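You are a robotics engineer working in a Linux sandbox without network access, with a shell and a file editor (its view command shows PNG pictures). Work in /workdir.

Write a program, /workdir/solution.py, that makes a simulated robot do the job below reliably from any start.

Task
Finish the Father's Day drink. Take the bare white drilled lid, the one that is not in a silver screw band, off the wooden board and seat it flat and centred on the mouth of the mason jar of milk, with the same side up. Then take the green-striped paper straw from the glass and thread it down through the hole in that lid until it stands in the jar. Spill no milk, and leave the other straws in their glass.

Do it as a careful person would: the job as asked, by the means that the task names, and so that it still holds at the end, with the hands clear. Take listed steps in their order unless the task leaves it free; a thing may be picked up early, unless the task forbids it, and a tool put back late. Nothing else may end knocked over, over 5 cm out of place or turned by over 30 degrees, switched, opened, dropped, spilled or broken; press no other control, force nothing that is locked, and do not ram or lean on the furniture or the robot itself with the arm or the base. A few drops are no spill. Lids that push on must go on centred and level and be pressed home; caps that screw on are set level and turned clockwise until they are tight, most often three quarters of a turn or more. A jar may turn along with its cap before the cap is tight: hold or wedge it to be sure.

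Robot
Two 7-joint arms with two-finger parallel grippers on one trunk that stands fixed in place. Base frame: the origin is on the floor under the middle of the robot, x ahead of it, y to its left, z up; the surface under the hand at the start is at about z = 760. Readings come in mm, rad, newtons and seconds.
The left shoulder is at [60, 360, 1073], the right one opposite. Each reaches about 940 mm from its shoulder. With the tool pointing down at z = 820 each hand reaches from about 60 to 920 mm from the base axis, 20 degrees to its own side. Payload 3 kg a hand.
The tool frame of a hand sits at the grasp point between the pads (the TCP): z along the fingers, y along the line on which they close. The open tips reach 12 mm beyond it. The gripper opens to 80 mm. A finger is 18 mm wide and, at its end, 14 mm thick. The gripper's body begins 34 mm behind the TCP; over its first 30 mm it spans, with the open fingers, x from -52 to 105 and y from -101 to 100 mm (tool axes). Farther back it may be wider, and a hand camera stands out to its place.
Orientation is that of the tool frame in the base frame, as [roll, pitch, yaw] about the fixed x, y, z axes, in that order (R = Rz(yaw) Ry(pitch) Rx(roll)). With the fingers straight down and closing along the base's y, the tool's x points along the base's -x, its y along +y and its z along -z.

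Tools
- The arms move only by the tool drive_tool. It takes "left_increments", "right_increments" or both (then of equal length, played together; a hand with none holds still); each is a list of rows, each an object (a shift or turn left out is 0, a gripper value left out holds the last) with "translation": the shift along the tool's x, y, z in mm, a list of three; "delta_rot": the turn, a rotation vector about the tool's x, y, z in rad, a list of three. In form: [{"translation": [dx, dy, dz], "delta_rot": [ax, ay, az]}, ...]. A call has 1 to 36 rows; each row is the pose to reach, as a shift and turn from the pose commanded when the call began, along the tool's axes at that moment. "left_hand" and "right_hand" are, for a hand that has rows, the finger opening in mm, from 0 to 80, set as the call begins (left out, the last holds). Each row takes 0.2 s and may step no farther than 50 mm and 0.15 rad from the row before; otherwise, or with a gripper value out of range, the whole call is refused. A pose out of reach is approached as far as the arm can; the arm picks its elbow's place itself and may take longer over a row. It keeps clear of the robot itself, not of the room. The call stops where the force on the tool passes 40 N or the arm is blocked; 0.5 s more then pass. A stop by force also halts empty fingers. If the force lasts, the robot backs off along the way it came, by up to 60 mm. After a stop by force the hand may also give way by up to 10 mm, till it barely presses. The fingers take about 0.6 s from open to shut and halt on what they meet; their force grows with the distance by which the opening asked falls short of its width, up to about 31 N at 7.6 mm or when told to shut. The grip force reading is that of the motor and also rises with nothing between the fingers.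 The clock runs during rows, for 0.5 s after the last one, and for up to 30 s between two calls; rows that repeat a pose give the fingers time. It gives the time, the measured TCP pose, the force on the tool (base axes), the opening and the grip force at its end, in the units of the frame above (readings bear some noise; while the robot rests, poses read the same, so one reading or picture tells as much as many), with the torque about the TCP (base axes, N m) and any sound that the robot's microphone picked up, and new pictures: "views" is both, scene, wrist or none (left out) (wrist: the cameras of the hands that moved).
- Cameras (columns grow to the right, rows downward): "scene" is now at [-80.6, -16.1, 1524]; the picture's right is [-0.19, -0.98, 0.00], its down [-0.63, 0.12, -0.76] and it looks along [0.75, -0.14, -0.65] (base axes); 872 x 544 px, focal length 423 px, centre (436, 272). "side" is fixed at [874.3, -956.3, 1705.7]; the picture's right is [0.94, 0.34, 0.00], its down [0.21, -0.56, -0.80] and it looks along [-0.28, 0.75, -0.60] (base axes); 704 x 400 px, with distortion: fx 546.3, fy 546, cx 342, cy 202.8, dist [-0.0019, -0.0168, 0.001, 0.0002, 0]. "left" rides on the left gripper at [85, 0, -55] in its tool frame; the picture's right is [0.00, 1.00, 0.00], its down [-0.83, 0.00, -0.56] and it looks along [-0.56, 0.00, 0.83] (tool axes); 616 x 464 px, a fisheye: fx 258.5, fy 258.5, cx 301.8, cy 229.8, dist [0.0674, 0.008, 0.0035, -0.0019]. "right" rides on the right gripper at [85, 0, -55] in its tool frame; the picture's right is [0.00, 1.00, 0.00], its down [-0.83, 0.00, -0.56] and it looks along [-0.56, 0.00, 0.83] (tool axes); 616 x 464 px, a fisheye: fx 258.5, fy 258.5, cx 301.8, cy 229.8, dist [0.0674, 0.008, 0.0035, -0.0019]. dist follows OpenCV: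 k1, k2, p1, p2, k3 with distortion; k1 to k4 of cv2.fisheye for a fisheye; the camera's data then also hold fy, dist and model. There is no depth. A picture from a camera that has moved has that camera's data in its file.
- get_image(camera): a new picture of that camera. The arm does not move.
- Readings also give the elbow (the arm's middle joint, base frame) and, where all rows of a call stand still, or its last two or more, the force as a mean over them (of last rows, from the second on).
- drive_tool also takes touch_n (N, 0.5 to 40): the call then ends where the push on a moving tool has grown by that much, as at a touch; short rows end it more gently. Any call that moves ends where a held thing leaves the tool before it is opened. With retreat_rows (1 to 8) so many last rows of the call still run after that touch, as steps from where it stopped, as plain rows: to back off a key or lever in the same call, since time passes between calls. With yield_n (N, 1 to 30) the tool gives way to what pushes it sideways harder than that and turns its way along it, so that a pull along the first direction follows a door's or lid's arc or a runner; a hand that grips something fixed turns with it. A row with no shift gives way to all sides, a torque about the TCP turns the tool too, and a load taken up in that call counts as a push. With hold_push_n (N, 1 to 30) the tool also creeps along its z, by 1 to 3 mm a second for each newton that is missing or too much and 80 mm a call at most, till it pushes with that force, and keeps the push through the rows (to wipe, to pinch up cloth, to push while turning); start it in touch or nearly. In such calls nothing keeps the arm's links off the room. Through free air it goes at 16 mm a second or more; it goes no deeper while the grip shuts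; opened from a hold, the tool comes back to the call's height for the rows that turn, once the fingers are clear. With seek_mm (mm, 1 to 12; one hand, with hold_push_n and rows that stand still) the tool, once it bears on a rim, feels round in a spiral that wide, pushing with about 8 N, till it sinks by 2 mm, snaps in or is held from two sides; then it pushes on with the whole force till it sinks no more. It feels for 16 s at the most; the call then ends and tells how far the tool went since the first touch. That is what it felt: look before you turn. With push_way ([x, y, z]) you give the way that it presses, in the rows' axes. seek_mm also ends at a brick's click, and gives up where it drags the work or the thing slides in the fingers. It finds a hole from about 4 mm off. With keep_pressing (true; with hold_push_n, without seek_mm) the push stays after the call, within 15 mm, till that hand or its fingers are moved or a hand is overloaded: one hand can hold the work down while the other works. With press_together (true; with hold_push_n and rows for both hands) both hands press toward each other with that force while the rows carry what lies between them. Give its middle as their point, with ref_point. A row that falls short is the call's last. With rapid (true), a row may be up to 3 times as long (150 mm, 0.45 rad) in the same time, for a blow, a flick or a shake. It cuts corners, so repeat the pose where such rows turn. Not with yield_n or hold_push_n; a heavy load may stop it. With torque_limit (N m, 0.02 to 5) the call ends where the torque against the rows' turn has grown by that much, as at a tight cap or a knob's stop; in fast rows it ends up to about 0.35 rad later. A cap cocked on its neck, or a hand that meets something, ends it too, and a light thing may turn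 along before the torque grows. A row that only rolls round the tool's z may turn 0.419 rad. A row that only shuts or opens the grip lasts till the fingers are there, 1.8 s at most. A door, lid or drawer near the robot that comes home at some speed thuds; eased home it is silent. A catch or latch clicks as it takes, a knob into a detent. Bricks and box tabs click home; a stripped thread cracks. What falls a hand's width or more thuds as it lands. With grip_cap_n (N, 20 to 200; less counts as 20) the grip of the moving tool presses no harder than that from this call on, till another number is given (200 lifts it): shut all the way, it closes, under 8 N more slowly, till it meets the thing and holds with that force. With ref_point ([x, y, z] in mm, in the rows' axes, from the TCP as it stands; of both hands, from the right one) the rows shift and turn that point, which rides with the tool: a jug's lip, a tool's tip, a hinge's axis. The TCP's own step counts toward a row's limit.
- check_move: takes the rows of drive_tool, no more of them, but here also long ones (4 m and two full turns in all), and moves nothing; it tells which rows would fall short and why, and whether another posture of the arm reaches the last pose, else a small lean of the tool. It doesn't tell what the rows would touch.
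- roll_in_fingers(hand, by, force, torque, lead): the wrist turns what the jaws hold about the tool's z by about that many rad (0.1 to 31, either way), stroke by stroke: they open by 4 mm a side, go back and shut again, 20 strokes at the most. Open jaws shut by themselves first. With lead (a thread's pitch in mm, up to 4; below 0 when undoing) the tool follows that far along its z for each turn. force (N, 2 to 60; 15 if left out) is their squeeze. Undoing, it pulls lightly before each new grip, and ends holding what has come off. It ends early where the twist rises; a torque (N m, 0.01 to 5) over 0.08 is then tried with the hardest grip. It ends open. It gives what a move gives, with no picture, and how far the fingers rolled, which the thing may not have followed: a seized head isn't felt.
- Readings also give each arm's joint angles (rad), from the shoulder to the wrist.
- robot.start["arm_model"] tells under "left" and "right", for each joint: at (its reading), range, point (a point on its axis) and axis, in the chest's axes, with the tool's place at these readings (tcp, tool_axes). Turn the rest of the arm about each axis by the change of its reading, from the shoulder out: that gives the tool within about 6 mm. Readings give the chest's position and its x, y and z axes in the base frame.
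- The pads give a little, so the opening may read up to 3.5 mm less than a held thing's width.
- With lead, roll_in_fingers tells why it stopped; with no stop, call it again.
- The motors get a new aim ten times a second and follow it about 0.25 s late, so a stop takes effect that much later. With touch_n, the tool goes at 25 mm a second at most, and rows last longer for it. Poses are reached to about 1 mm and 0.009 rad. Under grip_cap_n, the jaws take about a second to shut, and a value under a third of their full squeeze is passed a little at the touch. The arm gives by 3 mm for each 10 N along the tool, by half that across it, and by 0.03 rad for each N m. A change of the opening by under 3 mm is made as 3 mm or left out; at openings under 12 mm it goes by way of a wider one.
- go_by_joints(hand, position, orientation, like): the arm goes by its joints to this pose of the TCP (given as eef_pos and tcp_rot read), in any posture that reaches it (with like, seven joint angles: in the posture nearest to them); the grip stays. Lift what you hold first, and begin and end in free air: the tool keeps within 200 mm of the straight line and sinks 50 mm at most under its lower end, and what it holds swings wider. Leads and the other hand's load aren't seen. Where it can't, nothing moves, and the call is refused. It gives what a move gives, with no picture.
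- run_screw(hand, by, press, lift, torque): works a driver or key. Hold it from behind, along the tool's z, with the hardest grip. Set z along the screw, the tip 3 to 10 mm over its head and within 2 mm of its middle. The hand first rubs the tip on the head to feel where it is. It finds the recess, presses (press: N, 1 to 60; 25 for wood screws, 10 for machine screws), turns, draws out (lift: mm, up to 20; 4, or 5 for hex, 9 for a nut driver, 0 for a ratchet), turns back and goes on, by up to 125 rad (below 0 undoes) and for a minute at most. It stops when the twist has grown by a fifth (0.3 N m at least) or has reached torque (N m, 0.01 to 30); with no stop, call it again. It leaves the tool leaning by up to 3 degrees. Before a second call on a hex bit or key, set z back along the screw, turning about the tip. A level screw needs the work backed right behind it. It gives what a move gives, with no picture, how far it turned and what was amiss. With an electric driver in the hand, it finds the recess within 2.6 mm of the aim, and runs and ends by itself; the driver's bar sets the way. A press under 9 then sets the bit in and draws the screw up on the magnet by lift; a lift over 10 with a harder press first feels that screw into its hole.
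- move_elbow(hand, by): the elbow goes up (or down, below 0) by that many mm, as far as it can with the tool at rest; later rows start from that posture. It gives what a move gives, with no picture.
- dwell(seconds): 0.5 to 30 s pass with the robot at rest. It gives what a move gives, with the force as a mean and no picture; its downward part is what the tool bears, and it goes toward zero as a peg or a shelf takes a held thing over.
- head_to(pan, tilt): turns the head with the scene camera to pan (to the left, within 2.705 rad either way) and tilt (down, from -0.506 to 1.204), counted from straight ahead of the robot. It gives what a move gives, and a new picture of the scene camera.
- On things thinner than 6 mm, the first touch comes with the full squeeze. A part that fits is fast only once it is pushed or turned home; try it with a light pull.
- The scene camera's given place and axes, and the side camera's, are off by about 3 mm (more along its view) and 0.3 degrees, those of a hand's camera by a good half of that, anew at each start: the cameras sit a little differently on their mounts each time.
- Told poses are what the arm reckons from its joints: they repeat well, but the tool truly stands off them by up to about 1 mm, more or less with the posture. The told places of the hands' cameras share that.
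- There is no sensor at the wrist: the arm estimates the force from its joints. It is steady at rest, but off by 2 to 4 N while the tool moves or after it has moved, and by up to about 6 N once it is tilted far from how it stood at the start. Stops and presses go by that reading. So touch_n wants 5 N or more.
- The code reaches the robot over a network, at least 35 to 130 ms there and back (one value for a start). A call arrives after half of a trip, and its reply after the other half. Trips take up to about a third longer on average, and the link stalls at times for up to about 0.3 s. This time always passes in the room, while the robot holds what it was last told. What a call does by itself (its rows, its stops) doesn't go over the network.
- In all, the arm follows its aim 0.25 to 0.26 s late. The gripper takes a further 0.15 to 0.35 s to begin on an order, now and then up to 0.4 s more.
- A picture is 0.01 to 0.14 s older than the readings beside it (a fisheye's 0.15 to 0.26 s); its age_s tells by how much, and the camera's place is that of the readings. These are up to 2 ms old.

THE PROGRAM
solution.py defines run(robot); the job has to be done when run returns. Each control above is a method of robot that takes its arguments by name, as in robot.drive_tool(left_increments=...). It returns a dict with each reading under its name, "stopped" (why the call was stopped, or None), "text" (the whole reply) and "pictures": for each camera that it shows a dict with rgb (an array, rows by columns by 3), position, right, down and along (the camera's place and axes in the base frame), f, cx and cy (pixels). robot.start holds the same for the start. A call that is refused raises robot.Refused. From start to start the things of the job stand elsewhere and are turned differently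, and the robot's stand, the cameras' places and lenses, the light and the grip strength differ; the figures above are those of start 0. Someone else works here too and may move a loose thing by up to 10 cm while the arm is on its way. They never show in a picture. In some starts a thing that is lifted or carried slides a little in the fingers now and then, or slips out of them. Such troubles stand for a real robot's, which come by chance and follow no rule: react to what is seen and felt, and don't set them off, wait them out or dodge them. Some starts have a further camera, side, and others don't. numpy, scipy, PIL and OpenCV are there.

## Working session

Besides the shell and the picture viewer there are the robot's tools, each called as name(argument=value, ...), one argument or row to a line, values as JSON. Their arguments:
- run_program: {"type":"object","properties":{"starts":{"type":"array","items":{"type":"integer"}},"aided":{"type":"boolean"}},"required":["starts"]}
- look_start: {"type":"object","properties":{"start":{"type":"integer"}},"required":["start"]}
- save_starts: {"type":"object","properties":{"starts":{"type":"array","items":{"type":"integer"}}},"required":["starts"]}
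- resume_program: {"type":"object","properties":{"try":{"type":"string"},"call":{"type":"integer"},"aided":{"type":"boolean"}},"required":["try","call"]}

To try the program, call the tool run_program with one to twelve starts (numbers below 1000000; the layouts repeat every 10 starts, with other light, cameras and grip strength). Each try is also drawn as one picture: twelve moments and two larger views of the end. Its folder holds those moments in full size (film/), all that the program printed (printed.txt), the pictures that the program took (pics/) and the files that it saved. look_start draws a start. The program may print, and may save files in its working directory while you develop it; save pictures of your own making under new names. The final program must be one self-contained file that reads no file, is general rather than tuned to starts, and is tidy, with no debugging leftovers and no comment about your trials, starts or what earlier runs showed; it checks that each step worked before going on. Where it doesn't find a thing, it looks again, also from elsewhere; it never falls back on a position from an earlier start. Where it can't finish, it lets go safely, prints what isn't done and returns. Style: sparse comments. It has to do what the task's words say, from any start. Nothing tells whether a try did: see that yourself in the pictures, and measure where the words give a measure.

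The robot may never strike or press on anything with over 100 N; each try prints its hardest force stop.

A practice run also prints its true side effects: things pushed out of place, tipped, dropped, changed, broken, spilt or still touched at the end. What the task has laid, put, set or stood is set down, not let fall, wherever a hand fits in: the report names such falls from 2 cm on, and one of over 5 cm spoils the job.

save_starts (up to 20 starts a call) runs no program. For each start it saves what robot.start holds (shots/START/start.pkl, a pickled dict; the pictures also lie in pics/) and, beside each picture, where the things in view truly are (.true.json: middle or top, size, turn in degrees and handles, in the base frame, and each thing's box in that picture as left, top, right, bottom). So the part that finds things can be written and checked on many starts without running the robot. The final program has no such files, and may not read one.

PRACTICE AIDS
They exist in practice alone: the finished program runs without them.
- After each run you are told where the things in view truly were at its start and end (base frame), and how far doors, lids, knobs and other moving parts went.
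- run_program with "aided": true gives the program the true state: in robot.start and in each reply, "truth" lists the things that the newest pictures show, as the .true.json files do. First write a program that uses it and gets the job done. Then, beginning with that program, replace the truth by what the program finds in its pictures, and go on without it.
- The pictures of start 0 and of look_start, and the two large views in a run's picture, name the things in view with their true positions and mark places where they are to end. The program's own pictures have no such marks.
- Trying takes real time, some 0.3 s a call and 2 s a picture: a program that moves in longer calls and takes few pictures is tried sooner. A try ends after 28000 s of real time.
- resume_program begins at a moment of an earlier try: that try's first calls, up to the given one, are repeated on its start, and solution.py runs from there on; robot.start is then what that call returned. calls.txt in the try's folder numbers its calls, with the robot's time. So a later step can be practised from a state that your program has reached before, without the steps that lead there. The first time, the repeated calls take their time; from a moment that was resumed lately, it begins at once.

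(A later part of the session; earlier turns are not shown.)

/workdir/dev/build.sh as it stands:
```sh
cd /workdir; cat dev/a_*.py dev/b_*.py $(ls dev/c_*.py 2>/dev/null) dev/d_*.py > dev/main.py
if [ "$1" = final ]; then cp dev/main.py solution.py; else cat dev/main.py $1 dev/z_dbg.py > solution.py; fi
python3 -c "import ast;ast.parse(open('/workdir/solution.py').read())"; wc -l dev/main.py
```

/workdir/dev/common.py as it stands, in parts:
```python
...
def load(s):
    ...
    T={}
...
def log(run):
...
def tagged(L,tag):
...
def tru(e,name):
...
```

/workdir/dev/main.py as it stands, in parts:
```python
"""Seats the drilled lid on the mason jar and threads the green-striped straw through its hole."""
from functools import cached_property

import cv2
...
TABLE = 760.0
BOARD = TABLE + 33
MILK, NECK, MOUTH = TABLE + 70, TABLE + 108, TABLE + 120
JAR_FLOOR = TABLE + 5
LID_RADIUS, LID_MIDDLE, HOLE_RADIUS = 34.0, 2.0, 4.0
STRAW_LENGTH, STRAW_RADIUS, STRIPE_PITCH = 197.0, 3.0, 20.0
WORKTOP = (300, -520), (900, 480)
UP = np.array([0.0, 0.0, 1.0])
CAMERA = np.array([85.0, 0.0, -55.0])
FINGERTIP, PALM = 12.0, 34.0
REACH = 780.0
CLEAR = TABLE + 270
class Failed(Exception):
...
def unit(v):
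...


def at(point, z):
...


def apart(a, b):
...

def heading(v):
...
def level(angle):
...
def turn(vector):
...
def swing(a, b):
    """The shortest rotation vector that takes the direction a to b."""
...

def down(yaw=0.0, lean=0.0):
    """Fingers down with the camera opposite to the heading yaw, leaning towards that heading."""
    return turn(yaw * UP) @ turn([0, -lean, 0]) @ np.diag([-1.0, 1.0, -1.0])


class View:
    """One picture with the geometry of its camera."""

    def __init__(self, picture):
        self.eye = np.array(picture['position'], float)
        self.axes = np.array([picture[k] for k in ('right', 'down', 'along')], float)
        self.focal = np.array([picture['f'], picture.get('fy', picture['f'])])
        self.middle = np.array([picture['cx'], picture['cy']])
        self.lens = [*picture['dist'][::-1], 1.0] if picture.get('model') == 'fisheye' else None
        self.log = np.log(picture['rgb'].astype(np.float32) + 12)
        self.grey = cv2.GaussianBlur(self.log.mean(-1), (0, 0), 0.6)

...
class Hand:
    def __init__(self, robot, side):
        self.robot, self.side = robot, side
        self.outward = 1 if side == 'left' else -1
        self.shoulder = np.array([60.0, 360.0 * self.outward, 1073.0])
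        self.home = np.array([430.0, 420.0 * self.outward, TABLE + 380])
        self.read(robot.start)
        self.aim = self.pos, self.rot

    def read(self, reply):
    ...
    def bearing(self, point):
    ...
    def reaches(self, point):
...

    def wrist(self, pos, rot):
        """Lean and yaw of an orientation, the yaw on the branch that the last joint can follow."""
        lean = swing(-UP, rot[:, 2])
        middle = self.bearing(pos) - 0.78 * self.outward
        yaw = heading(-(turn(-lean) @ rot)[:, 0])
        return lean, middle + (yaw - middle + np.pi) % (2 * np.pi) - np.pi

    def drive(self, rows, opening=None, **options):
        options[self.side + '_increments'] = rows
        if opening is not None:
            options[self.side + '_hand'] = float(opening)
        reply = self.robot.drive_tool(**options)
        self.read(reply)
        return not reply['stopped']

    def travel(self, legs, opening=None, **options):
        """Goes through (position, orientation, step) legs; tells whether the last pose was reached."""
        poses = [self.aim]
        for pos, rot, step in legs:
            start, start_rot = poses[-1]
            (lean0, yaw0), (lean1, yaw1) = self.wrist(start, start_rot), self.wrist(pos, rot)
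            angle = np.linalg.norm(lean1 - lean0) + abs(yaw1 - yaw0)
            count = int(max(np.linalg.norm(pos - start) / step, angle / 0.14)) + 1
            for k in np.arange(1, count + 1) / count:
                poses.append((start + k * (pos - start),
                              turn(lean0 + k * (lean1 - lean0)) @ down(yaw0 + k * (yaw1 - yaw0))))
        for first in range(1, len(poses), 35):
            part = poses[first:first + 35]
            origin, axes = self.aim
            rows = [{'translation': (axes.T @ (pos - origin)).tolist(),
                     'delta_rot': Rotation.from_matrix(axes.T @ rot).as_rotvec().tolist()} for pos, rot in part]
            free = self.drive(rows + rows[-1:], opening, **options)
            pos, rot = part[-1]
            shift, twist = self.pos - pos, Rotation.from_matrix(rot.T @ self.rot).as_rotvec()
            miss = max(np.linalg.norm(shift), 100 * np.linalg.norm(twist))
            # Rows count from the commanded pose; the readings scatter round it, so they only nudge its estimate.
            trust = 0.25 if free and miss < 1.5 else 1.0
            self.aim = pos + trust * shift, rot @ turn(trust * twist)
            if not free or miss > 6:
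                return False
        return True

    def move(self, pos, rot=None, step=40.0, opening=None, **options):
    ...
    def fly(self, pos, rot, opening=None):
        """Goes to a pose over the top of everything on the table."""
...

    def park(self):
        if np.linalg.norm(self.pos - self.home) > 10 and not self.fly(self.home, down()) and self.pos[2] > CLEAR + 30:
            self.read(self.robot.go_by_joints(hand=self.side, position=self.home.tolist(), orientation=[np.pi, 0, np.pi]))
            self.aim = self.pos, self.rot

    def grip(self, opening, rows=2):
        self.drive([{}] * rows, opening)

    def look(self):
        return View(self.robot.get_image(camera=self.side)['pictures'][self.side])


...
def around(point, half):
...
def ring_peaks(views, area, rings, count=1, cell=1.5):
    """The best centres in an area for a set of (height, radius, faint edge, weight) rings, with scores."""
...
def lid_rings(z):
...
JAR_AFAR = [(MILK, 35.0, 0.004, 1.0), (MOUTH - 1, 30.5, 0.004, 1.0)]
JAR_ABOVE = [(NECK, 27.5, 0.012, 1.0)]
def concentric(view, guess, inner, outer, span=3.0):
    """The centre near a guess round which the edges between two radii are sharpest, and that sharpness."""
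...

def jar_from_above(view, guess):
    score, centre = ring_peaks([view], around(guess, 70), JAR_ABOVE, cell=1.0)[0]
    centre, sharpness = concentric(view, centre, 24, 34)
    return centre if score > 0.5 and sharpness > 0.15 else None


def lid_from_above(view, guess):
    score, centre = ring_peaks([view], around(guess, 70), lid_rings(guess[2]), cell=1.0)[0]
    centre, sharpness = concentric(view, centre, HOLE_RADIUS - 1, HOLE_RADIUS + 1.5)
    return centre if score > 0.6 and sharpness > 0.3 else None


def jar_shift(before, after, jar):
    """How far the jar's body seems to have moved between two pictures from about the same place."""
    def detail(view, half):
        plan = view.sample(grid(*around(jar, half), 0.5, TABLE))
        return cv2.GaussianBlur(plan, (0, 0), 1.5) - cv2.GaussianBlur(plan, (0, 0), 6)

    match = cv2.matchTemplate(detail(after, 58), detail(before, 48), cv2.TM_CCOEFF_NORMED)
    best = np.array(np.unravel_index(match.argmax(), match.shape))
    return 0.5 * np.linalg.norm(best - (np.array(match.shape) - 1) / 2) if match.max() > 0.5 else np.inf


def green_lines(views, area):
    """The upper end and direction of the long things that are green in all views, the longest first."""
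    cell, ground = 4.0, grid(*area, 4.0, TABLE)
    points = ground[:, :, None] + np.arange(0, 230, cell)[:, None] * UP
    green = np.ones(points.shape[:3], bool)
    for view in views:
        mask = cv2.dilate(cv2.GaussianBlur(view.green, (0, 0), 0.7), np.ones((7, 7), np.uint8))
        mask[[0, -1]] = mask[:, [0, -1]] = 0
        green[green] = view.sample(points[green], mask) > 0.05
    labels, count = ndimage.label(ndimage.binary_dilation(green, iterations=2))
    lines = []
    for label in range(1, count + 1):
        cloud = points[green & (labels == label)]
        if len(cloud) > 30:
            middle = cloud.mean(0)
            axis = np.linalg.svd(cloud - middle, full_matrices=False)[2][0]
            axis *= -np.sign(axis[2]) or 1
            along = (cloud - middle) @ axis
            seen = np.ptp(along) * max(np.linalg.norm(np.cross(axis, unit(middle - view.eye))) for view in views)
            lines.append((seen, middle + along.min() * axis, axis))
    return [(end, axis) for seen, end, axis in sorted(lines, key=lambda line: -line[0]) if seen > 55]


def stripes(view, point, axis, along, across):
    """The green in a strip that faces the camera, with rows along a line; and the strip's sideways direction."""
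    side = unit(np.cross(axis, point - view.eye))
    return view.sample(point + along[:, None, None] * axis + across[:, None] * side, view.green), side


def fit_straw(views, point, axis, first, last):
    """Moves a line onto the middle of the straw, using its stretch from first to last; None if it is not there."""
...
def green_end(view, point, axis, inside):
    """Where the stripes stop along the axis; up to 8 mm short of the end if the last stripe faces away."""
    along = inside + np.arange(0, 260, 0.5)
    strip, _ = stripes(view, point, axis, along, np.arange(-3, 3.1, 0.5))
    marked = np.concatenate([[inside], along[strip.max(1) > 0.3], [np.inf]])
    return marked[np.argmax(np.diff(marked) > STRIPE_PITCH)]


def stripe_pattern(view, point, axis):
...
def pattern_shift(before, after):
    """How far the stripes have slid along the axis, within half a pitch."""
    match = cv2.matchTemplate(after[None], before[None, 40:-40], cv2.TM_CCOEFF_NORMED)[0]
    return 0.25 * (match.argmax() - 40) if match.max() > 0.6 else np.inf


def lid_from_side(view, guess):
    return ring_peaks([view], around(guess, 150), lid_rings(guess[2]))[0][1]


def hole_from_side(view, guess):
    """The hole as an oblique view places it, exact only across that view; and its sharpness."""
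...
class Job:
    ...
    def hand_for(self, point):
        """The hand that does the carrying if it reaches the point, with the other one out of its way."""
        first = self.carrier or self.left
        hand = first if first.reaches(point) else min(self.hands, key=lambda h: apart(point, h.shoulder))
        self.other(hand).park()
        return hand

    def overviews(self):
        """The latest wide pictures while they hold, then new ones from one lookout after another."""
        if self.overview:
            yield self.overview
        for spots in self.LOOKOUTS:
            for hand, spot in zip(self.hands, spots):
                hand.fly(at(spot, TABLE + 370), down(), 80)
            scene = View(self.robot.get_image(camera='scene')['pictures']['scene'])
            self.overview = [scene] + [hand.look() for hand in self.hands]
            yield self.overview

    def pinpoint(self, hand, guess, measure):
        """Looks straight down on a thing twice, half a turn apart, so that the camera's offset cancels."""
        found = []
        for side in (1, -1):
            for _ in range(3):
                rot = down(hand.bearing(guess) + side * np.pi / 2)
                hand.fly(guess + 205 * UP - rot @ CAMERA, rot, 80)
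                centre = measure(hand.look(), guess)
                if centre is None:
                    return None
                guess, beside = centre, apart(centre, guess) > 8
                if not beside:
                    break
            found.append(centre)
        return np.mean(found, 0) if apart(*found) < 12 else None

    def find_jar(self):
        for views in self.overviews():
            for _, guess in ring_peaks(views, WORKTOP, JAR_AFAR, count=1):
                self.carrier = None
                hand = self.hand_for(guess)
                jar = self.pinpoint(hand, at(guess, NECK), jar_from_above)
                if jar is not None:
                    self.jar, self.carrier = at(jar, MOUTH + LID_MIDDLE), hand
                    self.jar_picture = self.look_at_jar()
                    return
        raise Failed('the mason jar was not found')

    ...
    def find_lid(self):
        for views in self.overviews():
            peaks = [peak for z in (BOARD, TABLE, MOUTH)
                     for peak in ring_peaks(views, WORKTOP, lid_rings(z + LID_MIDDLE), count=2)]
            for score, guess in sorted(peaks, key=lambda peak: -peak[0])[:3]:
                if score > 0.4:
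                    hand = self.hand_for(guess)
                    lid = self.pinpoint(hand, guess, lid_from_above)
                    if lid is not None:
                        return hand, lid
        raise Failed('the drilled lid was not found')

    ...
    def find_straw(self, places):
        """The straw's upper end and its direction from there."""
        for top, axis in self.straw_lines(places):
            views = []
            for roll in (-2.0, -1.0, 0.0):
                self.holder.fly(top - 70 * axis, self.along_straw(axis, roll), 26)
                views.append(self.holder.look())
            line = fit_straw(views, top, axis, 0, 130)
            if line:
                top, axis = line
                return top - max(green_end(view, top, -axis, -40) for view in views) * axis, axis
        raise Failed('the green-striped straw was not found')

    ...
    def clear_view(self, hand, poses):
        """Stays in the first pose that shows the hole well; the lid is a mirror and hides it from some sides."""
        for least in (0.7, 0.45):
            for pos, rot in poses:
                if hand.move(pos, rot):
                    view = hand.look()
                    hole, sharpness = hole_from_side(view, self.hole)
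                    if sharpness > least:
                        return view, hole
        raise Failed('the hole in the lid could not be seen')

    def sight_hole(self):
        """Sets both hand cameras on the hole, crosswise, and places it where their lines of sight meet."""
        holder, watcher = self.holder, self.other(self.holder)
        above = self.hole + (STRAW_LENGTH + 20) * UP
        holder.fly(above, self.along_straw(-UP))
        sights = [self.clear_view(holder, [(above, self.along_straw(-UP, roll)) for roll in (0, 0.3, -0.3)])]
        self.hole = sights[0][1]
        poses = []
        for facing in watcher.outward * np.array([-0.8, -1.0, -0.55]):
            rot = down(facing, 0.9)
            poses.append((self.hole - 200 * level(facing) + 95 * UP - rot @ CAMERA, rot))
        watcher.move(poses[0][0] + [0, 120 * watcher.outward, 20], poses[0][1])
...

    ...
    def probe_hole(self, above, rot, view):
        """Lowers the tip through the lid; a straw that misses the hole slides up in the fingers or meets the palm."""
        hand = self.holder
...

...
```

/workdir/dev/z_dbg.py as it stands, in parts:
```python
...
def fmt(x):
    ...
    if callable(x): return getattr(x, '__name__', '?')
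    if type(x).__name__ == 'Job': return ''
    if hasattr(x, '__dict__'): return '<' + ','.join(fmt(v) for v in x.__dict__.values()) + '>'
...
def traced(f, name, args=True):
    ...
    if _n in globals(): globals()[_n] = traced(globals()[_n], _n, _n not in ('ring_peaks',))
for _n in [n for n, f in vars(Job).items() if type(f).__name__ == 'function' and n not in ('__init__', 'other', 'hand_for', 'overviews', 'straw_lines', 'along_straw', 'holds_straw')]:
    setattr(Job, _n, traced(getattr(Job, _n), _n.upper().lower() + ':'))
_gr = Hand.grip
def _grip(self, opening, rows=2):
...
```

```bash
cd /workdir/dev && cp -r /workdir/dev /workdir/dev_old1 && grep -l "short" ../runs/03[56]*/trace.txt; grep "short\|STOP" ../runs/03[56]*/trace.txt | cut -c1-190; cat > v7.py <<'E'
import sys,os
from common import *
from main import *
for r in sys.argv[1:]:
    L=log(os.path.basename(r))
    e=tagged(L,'look_at_jar')[0]; v=View(e['pic']); j=tru(e,'mason jar')
    if j is None: j=tru(tagged(L,'pinpoint')[0],'mason jar')
    out=[]
    for rings in (JAR_ABOVE,[(MOUTH-1,30.5,0.012,1.0)],JAR_AFAR):
        p=ring_peaks([v],around(j,100),rings,count=2,cell=1.0)
        out.append('%.2f %s / %.2f'%(p[0][0],(p[0][1]-j)[:2].round(0),p[1][0]))
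    print(r[-12:],' | '.join(out))
E
python3 v7.py ../runs/030_* ../runs/036_*
```

```text
../runs/035_start21/trace.txt
../runs/035_start24/trace.txt
../runs/035_start28/trace.txt
../runs/035_start29/trace.txt
../runs/036_start30/trace.txt
../runs/036_start31/trace.txt
../runs/036_start32/trace.txt
../runs/036_start33/trace.txt
../runs/036_start36/trace.txt
../runs/036_start37/trace.txt
../runs/035_start21/trace.txt:  35.6 STOP stopped in row 9 (left hand): the force on the tool changed by as much
../runs/035_start21/trace.txt:  35.6   short left [647.6 221.  800. ] at [647.6 220.6 805.3] F [0.1, -0.7, 2.4] call 16
../runs/035_start21/trace.txt:  42.7 STOP stopped in row 8 (left hand): the force on the tool changed by as much
../runs/035_start21/trace.txt:  42.7   short left [604.2 177.7 802.6] at [603.9 177.7 805.7] F [-0.8, -0.7, 2.5] call 20
../runs/035_start21/trace.txt:  74.0 STOP stopped in row 11 (right hand): the force on the tool changed by as mu
../runs/035_start21/trace.txt:  74.0   short right [604.9 174.9 800. ] at [604.7 174.9 805. ] F [0.0, 0.5, 1.1] call 36
../runs/035_start21/trace.txt:  82.7 STOP stopped in row 7 (right hand): the force on the tool changed by as muc
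../runs/035_start21/trace.txt:  82.7   short right [ 604.4 -232.2  889.6] at [ 604.5 -232.4  892.1] F [-0.7, 1.0, 1.1] call 41
../runs/035_start24/trace.txt:  34.3 STOP stopped in row 10 (left hand): the force on the tool changed by as muc
../runs/035_start24/trace.txt:  34.3   short left [549.7 219.1 800. ] at [550.3 219.3 805.6] F [-0.9, 0.8, -0.1] call 15
../runs/035_start24/trace.txt:  42.8 STOP stopped in row 7 (left hand): the force on the tool changed by as much
../runs/035_start24/trace.txt:  42.8   short left [ 524.9 -175.9  889.6] at [ 525.6 -175.8  892.8] F [-0.2, 0.9, 1.2] call 20
../runs/035_start28/trace.txt:  34.1 STOP stopped in row 10 (left hand): the force on the tool changed by as muc
../runs/035_start28/trace.txt:  34.1   short left [548.9 221.  800. ] at [548.9 221.2 804.9] F [-0.2, -0.8, 1.0] call 15
../runs/035_start28/trace.txt:  42.3 STOP stopped in row 7 (left hand): the force on the tool changed by as much
../runs/035_start28/trace.txt:  42.3   short left [454.9 -57.6 889.6] at [455.3 -58.6 892.9] F [-1.6, 0.2, -0.6] call 20
../runs/035_start28/trace.txt: 123.5 STOP stopped in row 8 (right hand): the force on the tool changed by as muc
../runs/035_start28/trace.txt: 123.5   short right [ 455.7  -58.1 1049. ] at [ 456.1  -57.6 1055.2] F [-0.4, -1.4, 1.3] call 78
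../runs/035_start28/trace.txt: 127.0 STOP stopped in row 5 (right hand): the force on the tool changed by as muc
../runs/035_start28/trace.txt: 127.0   short right [ 456.3  -58.6 1049. ] at [ 455.8  -57.9 1074.7] F [0.5, -1.2, 0.7] call 82
../runs/035_start28/trace.txt: 137.7 STOP stopped in row 8 (right hand): the force on the tool changed by as muc
../runs/035_start28/trace.txt: 137.7   short right [ 455.8  -58.8 1043. ] at [ 456.5  -58.5 1045.7] F [1.4, -1.1, 3.9] call 93
../runs/035_start28/trace.txt: 156.0   short left [ 430.  420. 1140.] at [ 399.1  253.5 1065.3] F [-0.2, -1.5, -1.5] call 105
../runs/035_start29/trace.txt:  34.6 STOP stopped in row 12 (left hand): the force on the tool changed by as muc
../runs/035_start29/trace.txt:  34.6   short left [650.2 169.  800. ] at [650.6 168.8 805.1] F [-2.1, -1.1, 0.3] call 15
../runs/035_start29/trace.txt:  43.9 STOP stopped in row 8 (left hand): the force on the tool changed by as much
../runs/035_start29/trace.txt:  43.9   short left [681.1 -79.  889.6] at [680.2 -78.9 892.2] F [-0.4, -2.0, 1.6] call 20
../runs/036_start30/trace.txt:  34.4 STOP stopped in row 9 (left hand): the force on the tool changed by as much
../runs/036_start30/trace.txt:  34.4   short left [549.7 171.1 800. ] at [549.5 171.3 805.4] F [-1.1, -0.2, 1.1] call 15
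../runs/036_start30/trace.txt:  43.1 STOP stopped in row 8 (left hand): the force on the tool changed by as much
../runs/036_start30/trace.txt:  43.1   short left [461.1 -96.5 889.6] at [461.2 -97.  893.4] F [-0.4, -1.1, 0.5] call 20
../runs/036_start31/trace.txt:  35.6 STOP stopped in row 10 (left hand): the force on the tool changed by as muc
../runs/036_start31/trace.txt:  35.6   short left [649.3 220.7 800. ] at [649.4 220.6 805.4] F [0.1, 0.4, -0.8] call 16
../runs/036_start31/trace.txt:  42.2 STOP stopped in row 8 (left hand): the force on the tool changed by as much
../runs/036_start31/trace.txt:  42.2   short left [605.  177.  802.6] at [604.9 176.6 805.5] F [-0.7, 0.7, -0.2] call 20
../runs/036_start31/trace.txt:  72.9 STOP stopped in row 10 (right hand): the force on the tool changed by as mu
../runs/036_start31/trace.txt:  72.9   short right [605.1 174.3 800. ] at [605.5 174.3 805.2] F [1.1, -1.1, 1.3] call 36
../runs/036_start31/trace.txt:  81.5 STOP stopped in row 7 (right hand): the force on the tool changed by as muc
../runs/036_start31/trace.txt:  81.5   short right [ 604.4 -232.4  889.6] at [ 605.  -232.7  891.9] F [1.3, -0.1, -0.3] call 41
../runs/036_start32/trace.txt:  36.0 STOP stopped in row 9 (left hand): the force on the tool changed by as much
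../runs/036_start32/trace.txt:  36.0   short left [550.8 220.3 800. ] at [550.9 220.2 804.8] F [-0.9, 0.1, 2.1] call 19
../runs/036_start32/trace.txt:  44.7 STOP stopped in row 7 (left hand): the force on the tool changed by as much
../runs/036_start32/trace.txt:  44.7   short left [ 466.9 -123.4  889.6] at [ 467.1 -124.   893.7] F [0.1, 0.7, 0.9] call 24
../runs/036_start33/trace.txt:  33.6 STOP stopped in row 11 (left hand): the force on the tool changed by as muc
../runs/036_start33/trace.txt:  33.6   short left [600.1 169.5 800. ] at [600.6 169.5 804.6] F [-0.2, 0.2, 1.4] call 15
../runs/036_start33/trace.txt:  41.8 STOP stopped in row 8 (left hand): the force on the tool changed by as much
../runs/036_start33/trace.txt:  41.8   short left [ 515.4 -103.2  889.6] at [ 514.7 -103.3  891.4] F [-1.1, 0.8, 2.8] call 20
../runs/036_start36/trace.txt:  33.5 STOP stopped in row 9 (left hand): the force on the tool changed by as much
../runs/036_start36/trace.txt:  33.5   short left [600.1 221.7 800. ] at [600.2 221.7 805.9] F [-0.7, -0.5, 0.2] call 15
../runs/036_start36/trace.txt:  42.1 STOP stopped in row 8 (left hand): the force on the tool changed by as much
../runs/036_start36/trace.txt:  42.1   short left [495.5 -92.8 889.6] at [495.4 -93.2 892.5] F [0.4, -2.1, -1.4] call 20
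../runs/036_start36/trace.txt: 136.1 STOP stopped in row 6 (right hand): the force on the tool changed by as muc
../runs/036_start36/trace.txt: 136.1   short right [ 493.8  -92.4 1043. ] at [ 494.   -91.9 1045.6] F [0.7, 0.9, 0.6] call 94
../runs/036_start37/trace.txt:  34.2 STOP stopped in row 8 (left hand): the force on the tool changed by as much
../runs/036_start37/trace.txt:  34.2   short left [599.7 169.  800. ] at [600.2 169.4 805.2] F [1.5, -0.6, -1.3] call 15
../runs/036_start37/trace.txt:  42.5 STOP stopped in row 7 (left hand): the force on the tool changed by as much
../runs/036_start37/trace.txt:  42.5   short left [479.9 -79.2 889.6] at [479.6 -79.6 893. ] F [0.4, 1.0, -1.6] call 20
s/030_start0 0.51 [-3. 12.] / 0.32 | 0.58 [1. 4.] / 0.32 | 1.21 [-2.  4.] / 0.54
/030_start21 0.45 [ 0. 25.] / 0.43 | 0.38 [-6. 37.] / 0.36 | 0.97 [ 0. -1.] / 0.58
/030_start22 0.49 [-1. 10.] / 0.40 | 0.53 [-1.  1.] / 0.35 | 1.16 [-1.  2.] / 0.59
/030_start23 0.50 [-3. 12.] / 0.35 | 0.56 [-3.  3.] / 0.33 | 1.16 [-1.  4.] / 0.56
/030_start24 0.45 [-1.  6.] / 0.38 | 0.46 [ 2. -2.] / 0.36 | 0.96 [ 1. -3.] / 0.55
/030_start25 0.54 [2. 6.] / 0.28 | 0.52 [0. 9.] / 0.36 | 1.14 [ 0. -2.] / 0.56
/030_start26 0.52 [1. 6.] / 0.45 | 0.52 [4. 1.] / 0.40 | 1.17 [ 1. -1.] / 0.56
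/030_start27 0.50 [-1.  5.] / 0.29 | 0.48 [ 1. -7.] / 0.34 | 1.04 [-1. -3.] / 0.52
/030_start28 0.50 [1. 7.] / 0.33 | 0.49 [1. 6.] / 0.34 | 1.08 [-1.  0.] / 0.63
/030_start29 0.52 [-2. 11.] / 0.34 | 0.51 [-1.  2.] / 0.38 | 1.23 [-1.  3.] / 0.61
/036_start30 0.52 [1. 5.] / 0.26 | 0.49 [2. 4.] / 0.35 | 1.11 [-1. -2.] / 0.64
/036_start31 0.47 [ -1. -27.] / 0.43 | 0.42 [-1.  8.] / 0.37 | 0.97 [-2. -1.] / 0.59
/036_start32 0.48 [2. 7.] / 0.42 | 0.49 [ 1. 13.] / 0.37 | 1.08 [-1.  4.] / 0.57
/036_start33 0.54 [1. 5.] / 0.29 | 0.51 [ 0. 11.] / 0.36 | 1.07 [-3. -1.] / 0.63
/036_start36 0.48 [-1.  6.] / 0.42 | 0.50 [2. 1.] / 0.37 | 1.10 [0. 1.] / 0.62
/036_start37 0.50 [0. 5.] / 0.31 | 0.48 [-2. -7.] / 0.36 | 1.02 [-3. -3.] / 0.50
```

```bash
cd /workdir/dev && python3 - <<'E'
s=open('a_base.py').read()
s=s.replace('''def down(yaw=0.0, lean=0.0):''','''def wrapped(angle):
    return (angle + np.pi) % (2 * np.pi) - np.pi


def down(yaw=0.0, lean=0.0):''')
s=s.replace('''

class View:
''','''

def along(axis, yaw):
    return turn(swing(-UP, axis)) @ down(yaw)


def room(pos, yaw, centre, radius):
    """The gap, seen from above, between the body of a hand that points down and a round thing."""
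    x, y, _ = down(yaw).T @ (centre - pos)
    return np.hypot(max(-52 - x, x - 120, 0), max(abs(y) - 101, 0)) - radius


class View:
''')
s=s.replace('''        self.read(robot.start)
        self.aim = self.pos, self.rot
''','''        self.posture = list(robot.start[side + '_joint angles'])
        self.read(robot.start)
        self.aim = self.pos, self.rot
        self.way_back = None
''')
old=s[s.index("    def wrist(self"):s.index("    def drive(self")]
s=s.replace(old,'''    def twist(self, pos, yaw):
        """How far a yaw takes the last joint from the middle of its range."""
        return wrapped(yaw - self.bearing(pos) + 0.78 * self.outward)

    def wrist(self, pos, rot):
        """Lean and yaw of an orientation, the yaw on the branch that the last joint can follow."""
        lean = swing(-UP, rot[:, 2])
        yaw = heading(-(turn(-lean) @ rot)[:, 0])
        return lean, self.twist(pos, yaw) - self.twist(pos, self.bearing(pos)) + self.bearing(pos)

''')
s=s.replace('''            shift, twist = self.pos - pos, Rotation.from_matrix(rot.T @ self.rot).as_rotvec()
            miss = max(np.linalg.norm(shift), 100 * np.linalg.norm(twist))''','''            shift, skew = self.pos - pos, Rotation.from_matrix(rot.T @ self.rot).as_rotvec()
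            miss = max(np.linalg.norm(shift), 100 * np.linalg.norm(skew))''').replace("turn(trust * twist)","turn(trust * skew)")
old=s[s.index("    def park(self"):s.index("    def grip(self")]
s=s.replace(old,'''    def park(self):
        if np.linalg.norm(self.pos - self.home) < 10 or self.fly(self.home, down()) or self.pos[2] < CLEAR + 30:
            return
        self.read(self.robot.go_by_joints(hand=self.side, position=self.home.tolist(),
                                          orientation=[np.pi, 0, np.pi], like=self.posture))
        self.aim = self.pos, self.rot

''')
s=s.replace('''    def look(self):''','''    def release(self, opening, retreat):
        self.way_back = None
        self.grip(opening)
        self.move(self.aim[0] - retreat * self.rot[:, 2], step=12)

    def put_back(self):
        """Takes whatever is still held back to where it came from."""
        if self.way_back:
            (pos, rot, _), *rest = self.way_back
            here, now = self.aim
            height = max(here[2], pos[2])
            self.travel([(at(here, height), now, 20), (at(pos, height), rot, 40), (pos, rot, 20)])
            self.travel(rest, touch_n=8)
            self.release(min(self.opening + 20, 80), 60)

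    def look(self):''')
s=s.replace("LID_RADIUS, LID_MIDDLE, HOLE_RADIUS = 34.0, 2.0, 4.0","JAR_RADIUS, GLASS_RADIUS = 40.0, 70.0\nLID_RADIUS, LID_MIDDLE, HOLE_RADIUS = 34.0, 2.0, 4.0")
open('a_base.py','w').write(s)

s=open('b_rings.py').read()
s=s.replace('''def jar_from_above(view, guess):''','''def hole_near(view, guess, span=3.0):
    return concentric(view, guess, HOLE_RADIUS - 1, HOLE_RADIUS + 1.5, span)


def jar_from_above(view, guess):''')
s=s.replace("concentric(view, centre, HOLE_RADIUS - 1, HOLE_RADIUS + 1.5)\n    return centre if score > 0.6","hole_near(view, centre)\n    return centre if score > 0.6")
s=s.replace('''def jar_shift(''','''def lid_from_side(view, guess):
    return ring_peaks([view], around(guess, 150), lid_rings(guess[2]))[0][1]


def jar_shift(''')
open('b_rings.py','w').write(s)

s=open('c_straw.py').read()
s=s[:s.index("\n\ndef lid_from_side")]
s=s.replace("along","steps")  # frees the name for the orientation helper
s=s.replace("with rows steps a line","with rows along a line").replace("stop steps the axis","stop along the axis").replace("slid steps the axis","slid along the axis")
open('c_straw.py','w').write(s)
E
cat c_straw.py | tail -32; python3 -c "
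import pickle;d=pickle.load(open('/workdir/shots/0/start.pkl','rb'));print(d.keys())"
cat > d_job.py <<'E'


class LidStep:
    LOOKOUTS = [((540, 200), (540, -200)), ((680, 260), (680, -130)), ((420, 140), (420, -280))]
    ACROSS = -np.pi / 2

    def __init__(self, robot, hands):
        self.robot, self.hands = robot, hands
        self.overview = [View(robot.start['pictures'][name]) for name in ('scene', 'left', 'right')]
        self.jar = self.jar_picture = self.carrier = None

    def hand_for(self, point):
        """The hand that does the carrying if it reaches the point, with the other one out of its way."""
        first = self.carrier or self.hands[0]
        hand = first if first.reaches(point) else min(self.hands, key=lambda h: apart(point, h.shoulder))
        for other in self.hands:
            if other is not hand:
                other.park()
        return hand

    def overviews(self):
        """The latest wide pictures while they hold, then new ones from one lookout after another."""
        if self.overview:
            yield self.overview
        for spots in self.LOOKOUTS:
            for hand, spot in zip(self.hands, spots):
                hand.fly(at(spot, TABLE + 370), down(), 80)
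            scene = View(self.robot.get_image(camera='scene')['pictures']['scene'])
            self.overview = [scene] + [hand.look() for hand in self.hands]
            yield self.overview

    def pinpoint(self, hand, guess, measure):
        """Looks straight down on a thing twice, half a turn apart, so that the camera's offset cancels."""
        found = []
        for side in (1, -1):
            for _ in range(3):
                rot = down(hand.bearing(guess) + side * np.pi / 2)
                hand.fly(guess + 205 * UP - rot @ CAMERA, rot, 80)
                centre = measure(hand.look(), guess)
                if centre is None:
                    return None
                guess, beside = centre, apart(centre, guess) > 8
                if not beside:
                    break
            found.append(centre)
        return np.mean(found, 0) if apart(*found) < 12 else None

    def find_jar(self):
        for views in self.overviews():
            self.carrier = None
            guess = ring_peaks(views, WORKTOP, JAR_AFAR)[0][1]
            hand = self.hand_for(guess)
            jar = self.pinpoint(hand, at(guess, NECK), jar_from_above)
            if jar is not None:
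                self.jar, self.carrier = at(jar, MOUTH + LID_MIDDLE), hand
                hand.fly(self.jar + 18 * UP, down(self.ACROSS))
                self.jar_picture = hand.look()
                if apart(ring_peaks([self.jar_picture], around(jar, 80), JAR_AFAR)[0][1], jar) < 10:
                    return
        raise Failed('the mason jar was not found')

    def find_lid(self):
        for views in self.overviews():
            peaks = [peak for z in (BOARD, TABLE, MOUTH)
                     for peak in ring_peaks(views, WORKTOP, lid_rings(z + LID_MIDDLE), count=2)]
            for score, guess in sorted(peaks, key=lambda peak: -peak[0])[:3]:
                if score > 0.4:
                    lid = self.pinpoint(self.hand_for(guess), guess, lid_from_above)
                    if lid is not None:
                        return lid
        raise Failed('the drilled lid was not found')

    def grasp_yaw(self, hand, lid, setbacks):
        """A yaw at which the hand clears the jar, another one after each setback."""
        if lid[2] > MOUTH:
            return self.ACROSS
        yaws = self.ACROSS + np.array([0, 2, -2, 4, 1, -1, 3, -3]) * np.pi / 4
        yaws = [*yaws, heading(self.jar - lid)]
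        yaws = [yaw for yaw in yaws if abs(hand.twist(lid, yaw)) < 2.7 and room(lid, yaw, self.jar, JAR_RADIUS) > 0]
        if not yaws:
            raise Failed('the lid lies too near the jar to be gripped')
        return yaws[setbacks % len(yaws)]

    def pick_lid(self, hand, lid, yaw):
        """Grips the lid by its rim; gives its place and that of its hole as seen, both in tool axes, or None."""
        rot = down(yaw)
        hand.fly(at(lid, CLEAR), rot, 80)
        if not hand.move(lid + 45 * UP, rot, step=5, touch_n=10):
            return None
        centre, sharpness = hole_near(hand.look(), lid, span=5)
        if sharpness < 0.3 or apart(centre, lid) > 6:
            return None
        grasp = lid + (FINGERTIP - LID_MIDDLE) * UP
        if not hand.move(grasp + 6 * UP, step=5, touch_n=10):
            return None
        if lid[2] < MOUTH:
            hand.move(grasp - 5 * UP, step=1, touch_n=5)
            if abs(hand.pos[2] - grasp[2]) > 4:
                return None
            grasp[2] = hand.pos[2] + 0.6
        hand.move(grasp, step=8)
        offset = at(hand.rot.T @ (lid - hand.pos), FINGERTIP - LID_MIDDLE + 0.6)
        seen = self.hole_in_hand(hand, hand.look(), offset)
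        self.overview = None
        hand.grip(2 * LID_RADIUS - 6, 4)
        hand.way_back = [(at(grasp, self.jar[2] + 30), rot, 0), (grasp + 10 * UP, rot, 5), (grasp, rot, 1.5)]
        return (offset, seen) if self.holds_lid(hand) else None

    @staticmethod
    def hole_in_hand(hand, view, offset):
        centre, sharpness = hole_near(view, hand.pos + hand.rot @ offset, span=8)
        return hand.rot.T @ (centre - hand.pos) if sharpness > 0.3 else None

    @staticmethod
    def holds_lid(hand):
        return hand.squeeze > 8 and hand.opening > 2 * LID_RADIUS - 8

    def move_lid(self, hand, place, offset, seen):
        """Carries the held lid to a place and sets it down there; tells whether it did."""
        (here, now), rot = hand.aim, down(self.ACROSS)
        hover = place - rot @ offset + 7 * UP
        height = max(here[2], hover[2]) + 10
        there = hand.travel([(at(here, height), now, 40), (at(hover, height), rot, 45), (hover, rot, 10)])
        if not there or not self.holds_lid(hand):
            return False
        view = hand.look()
        if place is self.jar and jar_shift(self.jar_picture, view, place) > 3:
            hand.put_back()
            self.find_jar()
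            return False
        held = self.hole_in_hand(hand, view, offset)
        slide = 0 if seen is None or held is None else (held - seen)[0]
        goal = place - hand.rot @ [offset[0] + slide, 0, offset[2]] - at(hand.pos - hand.aim[0], 0)
        hand.travel([(goal + 5 * UP, rot, 4), (goal - 4 * UP, rot, 1.5)], touch_n=5)
        hand.release(80, 18)
        return True

    def run(self):
        """Gives the middle of the seated lid."""
        self.find_jar()
        lid, setbacks = None, 0
        for attempt in range(10):
            lid = self.find_lid() if lid is None else lid
            hand, place = self.hand_for(lid), self.jar
            if hand is not self.carrier:
                way = at(self.carrier.shoulder - lid, 0)
                place = lid + unit(way) * (np.linalg.norm(way) - REACH + 15)
            grasp, lid = self.pick_lid(hand, lid, self.grasp_yaw(hand, lid, setbacks)), None
            if grasp is None or not self.move_lid(hand, place, *grasp):
                if self.holds_lid(hand):
                    hand.put_back()
                hand.release(80, 30)
                self.overview = None
                setbacks += grasp is None
            elif place is self.jar:
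                lid = self.pinpoint(hand, self.jar, lid_from_above)
                if lid is not None and apart(lid, self.jar) < 1.4 + 0.2 * attempt:
                    return lid
        raise Failed('the lid would not sit centred on the jar')


class StrawStep:
    SEARCH = [(850, -200), (600, -200), (850, 200), (600, 200)]
    DEPTH, HOVER = 25.0, STRAW_LENGTH + 20
    AIMS = [[(0, 0), (0, 0), (0, 0.9), (0, -0.9)],
            [(0, 0), (0.8, 0), (-0.8, 0), (0, 1.6)],
            [(0, -1.6), (0.9, 1.3), (-0.9, -1.3), (-0.9, 1.3), (0.9, -1.3)]]

    def __init__(self, hands, lid):
        self.watcher, self.holder = self.hands = hands
        self.hole = lid
        self.glass = self.into_glass = self.lid_watched = self.lid_below = None

    def share_work(self, point):
        """The right hand takes the straw wherever it can, while the other one watches."""
        left, right = self.hands
        far = apart(point, right.shoulder) > max(apart(point, left.shoulder), REACH)
        self.holder, self.watcher = (left, right) if far else (right, left)
        self.watcher.park()

    def upright(self, roll=0.0):
        return down(-self.holder.outward * (np.pi / 2 + roll))

    def grasp_yaw(self, pos, axis):
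        """A yaw at which the jaws close level on a leaning straw, so that they do not press it against the glass."""
        return min(heading(axis) + np.array([0, np.pi]), key=lambda yaw: abs(self.holder.twist(pos, yaw)))

    def search(self):
        """Likely straws, seen from three sides round one place after another."""
        for place in self.SEARCH * 2:
            place, views = at(place, TABLE), []
            self.share_work(place)
            for back, aside in ((150, -140), (280, 0), (150, 140)):
                eye = place + [-back, aside, 370]
                rot = down(heading(place - eye) / 2, 0.2)
                self.holder.fly(eye - rot @ CAMERA, rot, 40)
                views.append(self.holder.look())
            yield from green_lines(views, around(place, 280))

    def study(self, top, axis):
        """Looks at a likely straw from close by, over half a turn; gives its upper end and direction, or None."""
        self.share_work(top)
        hand, views = self.holder, []
        spot, way = (top - 70 * axis, axis) if standing(axis) else (at(top + 90 * axis, CLEAR), -UP)
        yaw = self.grasp_yaw(spot, axis)
        twist = hand.twist(spot, yaw)
        roll = -np.copysign(min(np.pi, 2.7 + abs(twist)), twist)
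        for part in (1, 0.5, 0):
            hand.fly(spot, along(way, yaw + part * roll), 26)
            views.append(hand.look())
        line = fit_straw(views, top, axis, 0, 130 if standing(axis) else 180)
        if line:
            top, axis = line
            return top - max(green_end(view, top, -axis, -40) for view in views) * axis, axis
        return None

    def find_straw(self, expected):
        for line in chain(expected, self.search()):
            line = self.study(*line)
            if line:
                return line
        raise Failed('the green-striped straw was not found')

    def in_jar(self, top, axis):
        if not standing(axis):
            return False
        crossing = top + axis * (self.hole[2] - top[2]) / axis[2]
        return apart(crossing, self.hole) < 10 and (top + STRAW_LENGTH * axis)[2] < JAR_FLOOR + 12

    def pinch(self):
        """Closes ever so lightly: the jaws miss small openings by a millimetre, and a hard grip crushes paper."""
        hand = self.holder
        for _ in range(45):
            hand.grip(12.5, 1)
            hand.grip(2 * STRAW_RADIUS - 0.33)
            if hand.squeeze > 0.9 and hand.opening - hand.squeeze / 4 < 5.3:
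                return True
        return False

    def draw_straw(self, top, axis):
        """Takes a standing straw by its top, eases it off the rim and draws it out along its own line."""
        self.sight_hole()
        hand, rot = self.holder, along(axis, self.grasp_yaw(top, axis))
        hand.fly(top - 70 * axis, rot, 26)
        if not hand.move(top - 20 * axis, rot, step=25):
            return False
        view = hand.look()
        line = fit_straw([view], top, axis, 0, 100)
        if not line or np.linalg.norm(line[0] - top) > 5 or not -14 < green_end(view, line[0], -line[1], -40) < 6:
            return False
        grasp = top + self.DEPTH * axis
        if not (hand.move(grasp, rot, step=8) and self.pinch()):
            hand.release(26, 90)
            return False
        eased = grasp - 15 * axis + 7 * (UP - axis[2] * axis)
        out, over = eased - 120 * axis, self.hole + self.HOVER * UP
        if self.glass is None:
            self.glass = top + 125 * axis
            self.into_glass = [(out, rot, 0), (eased, rot, 5), (grasp, rot, 5)]
        hand.way_back = self.into_glass
        height = max(out[2], over[2])
        hand.travel([(eased, rot, 5), (out, rot, 15), (at(out, height), rot, 30), (over, self.upright(), 40)])
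        return True

    def gather_straw(self, top, axis):
        """Pinches a lying straw across, near the end that has more room, and hangs it from the fingers."""
        hand, grasps = self.holder, []
        for end, way in ((top, axis), (top + (STRAW_LENGTH - 4) * axis, -axis)):
            grasp, yaw = end + 28 * way + (FINGERTIP - STRAW_RADIUS) * UP, heading(way)
            gaps = [room(grasp, yaw, self.hole, JAR_RADIUS), REACH + 60 - apart(grasp, hand.shoulder)]
            gaps += [] if self.glass is None else [room(grasp, yaw, self.glass, GLASS_RADIUS)]
            if min(gaps) > 0 and abs(hand.twist(grasp, yaw)) < 2.8:
                grasps.append((min(*gaps, 60) - grasp[2], grasp, yaw))
        for _, grasp, yaw in sorted(grasps, key=lambda option: -option[0]):
            hand.fly(at(grasp, CLEAR), down(yaw), 22)
            if hand.move(grasp + 15 * UP, step=5, touch_n=10):
                hand.move(at(grasp, max(grasp[2] - 14, TABLE + FINGERTIP - 3)), step=1, touch_n=5)
                hand.move(at(grasp, hand.pos[2] + 0.6))
                if self.pinch():
                    self.hang_straw()
                    return True
            hand.release(22, 30)
        return False

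    def hang_straw(self):
        """Sweeps the crosswise straw round the other hand's shut fingertips till it hangs down."""
        holder, watcher = self.holder, self.watcher
        across = np.array([0.0, watcher.outward, 0.0])
        peg = at((480, 0), CLEAR + 40) + 70 * across
        arc = [peg - 18 * across + 140 * (np.sin(a) * UP - np.cos(a) * across) for a in np.linspace(-0.25, np.pi / 2, 9)]
        holder.fly(arc[0], self.upright())
        watcher.move(peg + 60 * across + 30 * UP, down(heading(-across), 0.9), opening=0)
        watcher.move(peg, step=20)
        holder.travel([(pos, self.upright(), 15) for pos in arc[1:]])
        watcher.move(peg + 200 * across)
        watcher.grip(80)
        holder.way_back = self.into_glass
        self.sight_hole()

    def clear_view(self, hand, poses):
        """Stays in the first pose that shows the hole well; the lid is a mirror and hides it from some sides."""
        for least in (0.7, 0.45):
            for pos, rot in poses:
                if hand.move(pos, rot):
                    view = hand.look()
                    hole, sharpness = hole_near(view, lid_from_side(view, self.hole), span=4)
                    if sharpness > least:
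                        return view, hole
        raise Failed('the hole in the lid could not be seen')

    def sight_hole(self):
        """Sets both hand cameras on the hole, crosswise, and places it where their lines of sight meet."""
        holder, watcher = self.holder, self.watcher
        for _ in range(3):
            over = self.hole + self.HOVER * UP
            holder.fly(over, self.upright())
            view, self.hole = self.clear_view(holder, [(over, self.upright(roll)) for roll in (0, 0.3, -0.3)])
            if apart(self.hole, over) < 15:
                break
        sights = [(view, self.hole)]
        self.lid_below = holder.aim, self.hole
        poses = []
        for facing in watcher.outward * np.array([-0.8, -1.0, -0.55]):
            rot = down(facing, 0.9)
            poses.append((self.hole - 200 * level(facing) + 95 * UP - rot @ CAMERA, rot))
        watcher.move(poses[0][0] + [0, 120 * watcher.outward, 20], poses[0][1])
        sights.append(self.clear_view(watcher, poses))
        self.lid_watched = sights[1][1]
        # An oblique view places the hole exactly only across its line of sight.
        sides = [unit(np.cross(UP, hole - view.eye)) for view, hole in sights]
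        self.hole = np.linalg.solve([*sides, UP], [sides[0] @ sights[0][1], sides[1] @ sights[1][1], self.hole[2]])

    def sight_straw(self):
        """The held straw's tip and direction with both hands' pictures, or None if it is not in the fingers."""
        hand = self.holder
        views = [hand.look(), self.watcher.look()]
        fan = [hand.rot @ [np.sin(a), 0, np.cos(a)] for a in np.arange(-0.6, 0.61, 0.04)]
        axis = max(fan, key=lambda way: stripes(views[1], hand.pos, way, np.arange(30, 150), np.arange(-5, 6))[0].sum())
        line = fit_straw(views, hand.pos, axis, 15, 90)
        line = line and fit_straw(views, *line, 15, 215)
        if not line:
            return None
        point, axis = line
        return point + (green_end(views[1], point, axis, 80) + 3) * axis, axis, views

    def aim_straw(self, beside):
        """Stands the held straw upright over the hole; gives the pose to start down from and a picture, or None."""
        hand = self.holder
        for _ in range(10):
            sight = self.sight_straw() or self.sight_straw()
            if sight is None:
                return None
            tip, axis, views = sight
            gap, tilt = tip[2] - self.hole[2], swing(axis, -UP)
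            start = self.hole + [*beside, 11] - turn(tilt) @ (tip - hand.pos)
            rot = turn(tilt) @ hand.rot
            if gap < 5:
                hand.move(hand.aim[0] + (15 - gap) * UP)
            elif apart(lid_from_side(views[1], self.hole), self.lid_watched) > 6:
                self.sight_hole()
            elif apart(tip, self.hole) > 2.5 or np.linalg.norm(tilt) > 0.012:
                hand.move(start + 3 * UP, rot, step=15)
            else:
                return start, rot, views[0]
        raise Failed('the straw could not be aimed at the hole')

    def probe_hole(self, start, rot, view):
        """Lowers the tip through the lid; a straw that misses the hole slides up in the fingers or meets the palm."""
        hand = self.holder
        before = stripe_pattern(view, hand.pos, hand.rot[:, 2])
        lowest = at(start, self.hole[2] + STRAW_LENGTH - PALM)
        hand.travel([(start, rot, 4), (lowest + 5 * UP, rot, 4)])
        slide = pattern_shift(before, stripe_pattern(hand.look(), hand.pos, hand.rot[:, 2]))
        if abs(slide) < 2 and hand.move(lowest - 7 * UP, rot, step=1, touch_n=7):
            sight = self.sight_straw()
            if sight and apart(sight[0], self.hole) < 4:
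                return True
        hand.move(start + 12 * UP, rot, step=10)
        return False

    def feed_straw(self):
        """Brings the tip into the hole; gives the pose from which it went in, or None if the straw is lost."""
        for count, aims in enumerate(self.AIMS):
            if count:
                self.sight_hole()
            for beside in aims:
                aim = self.aim_straw(beside)
                if aim is None:
                    self.holder.way_back = None
                    return None
                if self.probe_hole(*aim):
                    return aim[:2]
        raise Failed('the straw would not go through the hole')

    def stand_straw(self, start, rot):
        """Lowers the straw to the jar's floor, where it may slide in the fingers, and lets go."""
        hand, watcher = self.holder, self.watcher
        watcher.move(watcher.aim[0] + [0, 160 * watcher.outward, 20])
        bottom = at(start, JAR_FLOOR + STRAW_LENGTH - PALM + 4)
        if not any(hand.move(bottom, rot, step=5, touch_n=8) for _ in range(3)) and hand.pos[2] > bottom[2] + 25:
            raise Failed('the straw would not go down into the jar')
        hand.release(30, 60)
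        pose, lid = self.lid_below
        hand.move(*pose)
        if apart(lid_from_side(hand.look(), lid), lid) > 4:
            print('Not done: the lid has shifted from the middle of the jar')

    def run(self):
        expected = []
        for attempt in range(7, -1, -1):
            top, axis = self.find_straw(expected)
            if self.in_jar(top, axis):
                return
            take = self.draw_straw if standing(axis) else self.gather_straw
            pose = attempt and take(top, axis) and self.feed_straw()
            expected = []
            if pose:
                self.stand_straw(*pose)
                expected = [(at(self.hole, JAR_FLOOR + STRAW_LENGTH), -UP)]
        raise Failed('the straw could not be brought to the jar')


def run(robot):
    hands = Hand(robot, 'left'), Hand(robot, 'right')
    undone = 'the lid is not seated and the straw is not in the jar'
    try:
        lid = LidStep(robot, hands).run()
        undone = 'the straw is not in the jar'
        StrawStep(hands, lid).run()
    except (Failed, robot.Refused) as reason:
        print(f'Not done: {undone} ({reason})')
    for hand in sorted(hands, key=lambda hand: hand.way_back is not None):
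        with suppress(robot.Refused):
            hand.put_back()
            hand.park()
E
python3 - <<'E'
s=open('/workdir/dev/a_base.py').read()
s=s.replace("from functools import cached_property\n","from contextlib import suppress\nfrom functools import cached_property\nfrom itertools import chain\n")
open('/workdir/dev/a_base.py','w').write(s)
s=open('/workdir/dev/c_straw.py').read()
s=s.replace('''

def green_lines(''','''

def standing(axis):
    return axis[2] < -0.8


def green_lines(''',1)
open('/workdir/dev/c_straw.py','w').write(s)
s=open('/workdir/dev/z_dbg.py').read()
a=s.index("for _n in [n for n, f in vars(Job)"); b=s.index("_gr = Hand.grip")
s=s[:a]+'''for _c in (LidStep, StrawStep):
    for _n in [n for n, f in vars(_c).items() if type(f).__name__ == 'function' and n not in ('__init__', 'hand_for', 'overviews', 'search', 'upright', 'share_work', 'grasp_yaw')]:
        setattr(_c, _n, traced(getattr(_c, _n), _n + ':'))
LidStep.hole_in_hand = staticmethod(traced(LidStep.hole_in_hand, 'hole_in_hand'))
Hand.put_back = traced(Hand.put_back, 'put_back')
'''+s[b:]
s=s.replace("type(x).__name__ == 'Job'","type(x).__name__.endswith('Step')")
open('/workdir/dev/z_dbg.py','w').write(s)
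E
cat > tr.sh <<'E'
# short trace
for r in "$@"; do echo "== $r"; cat /workdir/runs/$r/trace.txt | grep -v "ring_peaks\|green_lines\|green_end\|fit_straw\|clear_view\|find_straw\|sight_hole\|concentric\|STOP\|put_back" | sed 's/(,\?(\?v[0-9,v]*)\?,\[[^>]*->/->/; s/  */ /g' | cut -c1-150; done
E
cd /workdir; bash dev/build.sh; python3 -m pyflakes dev/main.py 2>&1 | head
```

```text
            outline = np.minimum(ndimage.maximum_filter1d(strip, int(STRIPE_PITCH) + 1, axis=0) / 0.7, 1)
            width = 0.25 * outline.sum(1)
            seen = ndimage.binary_erosion((width > 2.5) & (width < 11), iterations=8)
            if seen.sum() < 20:
                continue
            normal = plane @ side
            rows.append(np.hstack([np.tile(normal, (seen.sum(), 1)), steps[seen, None] * normal]))
            values.append(outline[seen] @ across / outline[seen].sum(1))
        if len(rows) - 1 < min(len(views), 2):
            return None
        step = np.linalg.lstsq(np.vstack(rows), np.concatenate(values), rcond=None)[0]
        point, axis = point + step[:2] @ plane, unit(axis + step[2:] @ plane)
    return point, axis


def green_end(view, point, axis, inside):
    """Where the stripes stop along the axis; up to 8 mm short of the end if the last stripe faces away."""
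    steps = inside + np.arange(0, 260, 0.5)
    strip, _ = stripes(view, point, axis, steps, np.arange(-3, 3.1, 0.5))
    marked = np.concatenate([[inside], steps[strip.max(1) > 0.3], [np.inf]])
    return marked[np.argmax(np.diff(marked) > STRIPE_PITCH)]


def stripe_pattern(view, point, axis):
    strip, _ = stripes(view, point, axis, np.arange(10, 90, 0.25), np.arange(-2, 2.1, 0.5))
    return strip.mean(1)


def pattern_shift(before, after):
    """How far the stripes have slid along the axis, within half a pitch."""
    match = cv2.matchTemplate(after[None], before[None, 40:-40], cv2.TM_CCOEFF_NORMED)[0]
    return 0.25 * (match.argmax() - 40) if match.max() > 0.6 else np.inf
dict_keys(['stopped', 'text', 't', 'left_eef_pos', 'left_tcp_rot', 'left_ft_force', 'left_moment', 'left_opening', 'left_grip_force', 'left_joint angles', 'left_elbow', 'right_eef_pos', 'right_tcp_rot', 'right_ft_force', 'right_moment', 'right_opening', 'right_grip_force', 'right_joint angles', 'right_elbow', 'chest position', 'chest axes', 'head pan, tilt', 'pictures', 'arm_model'])
824 dev/main.py
python3.13: No module named pyflakes
```

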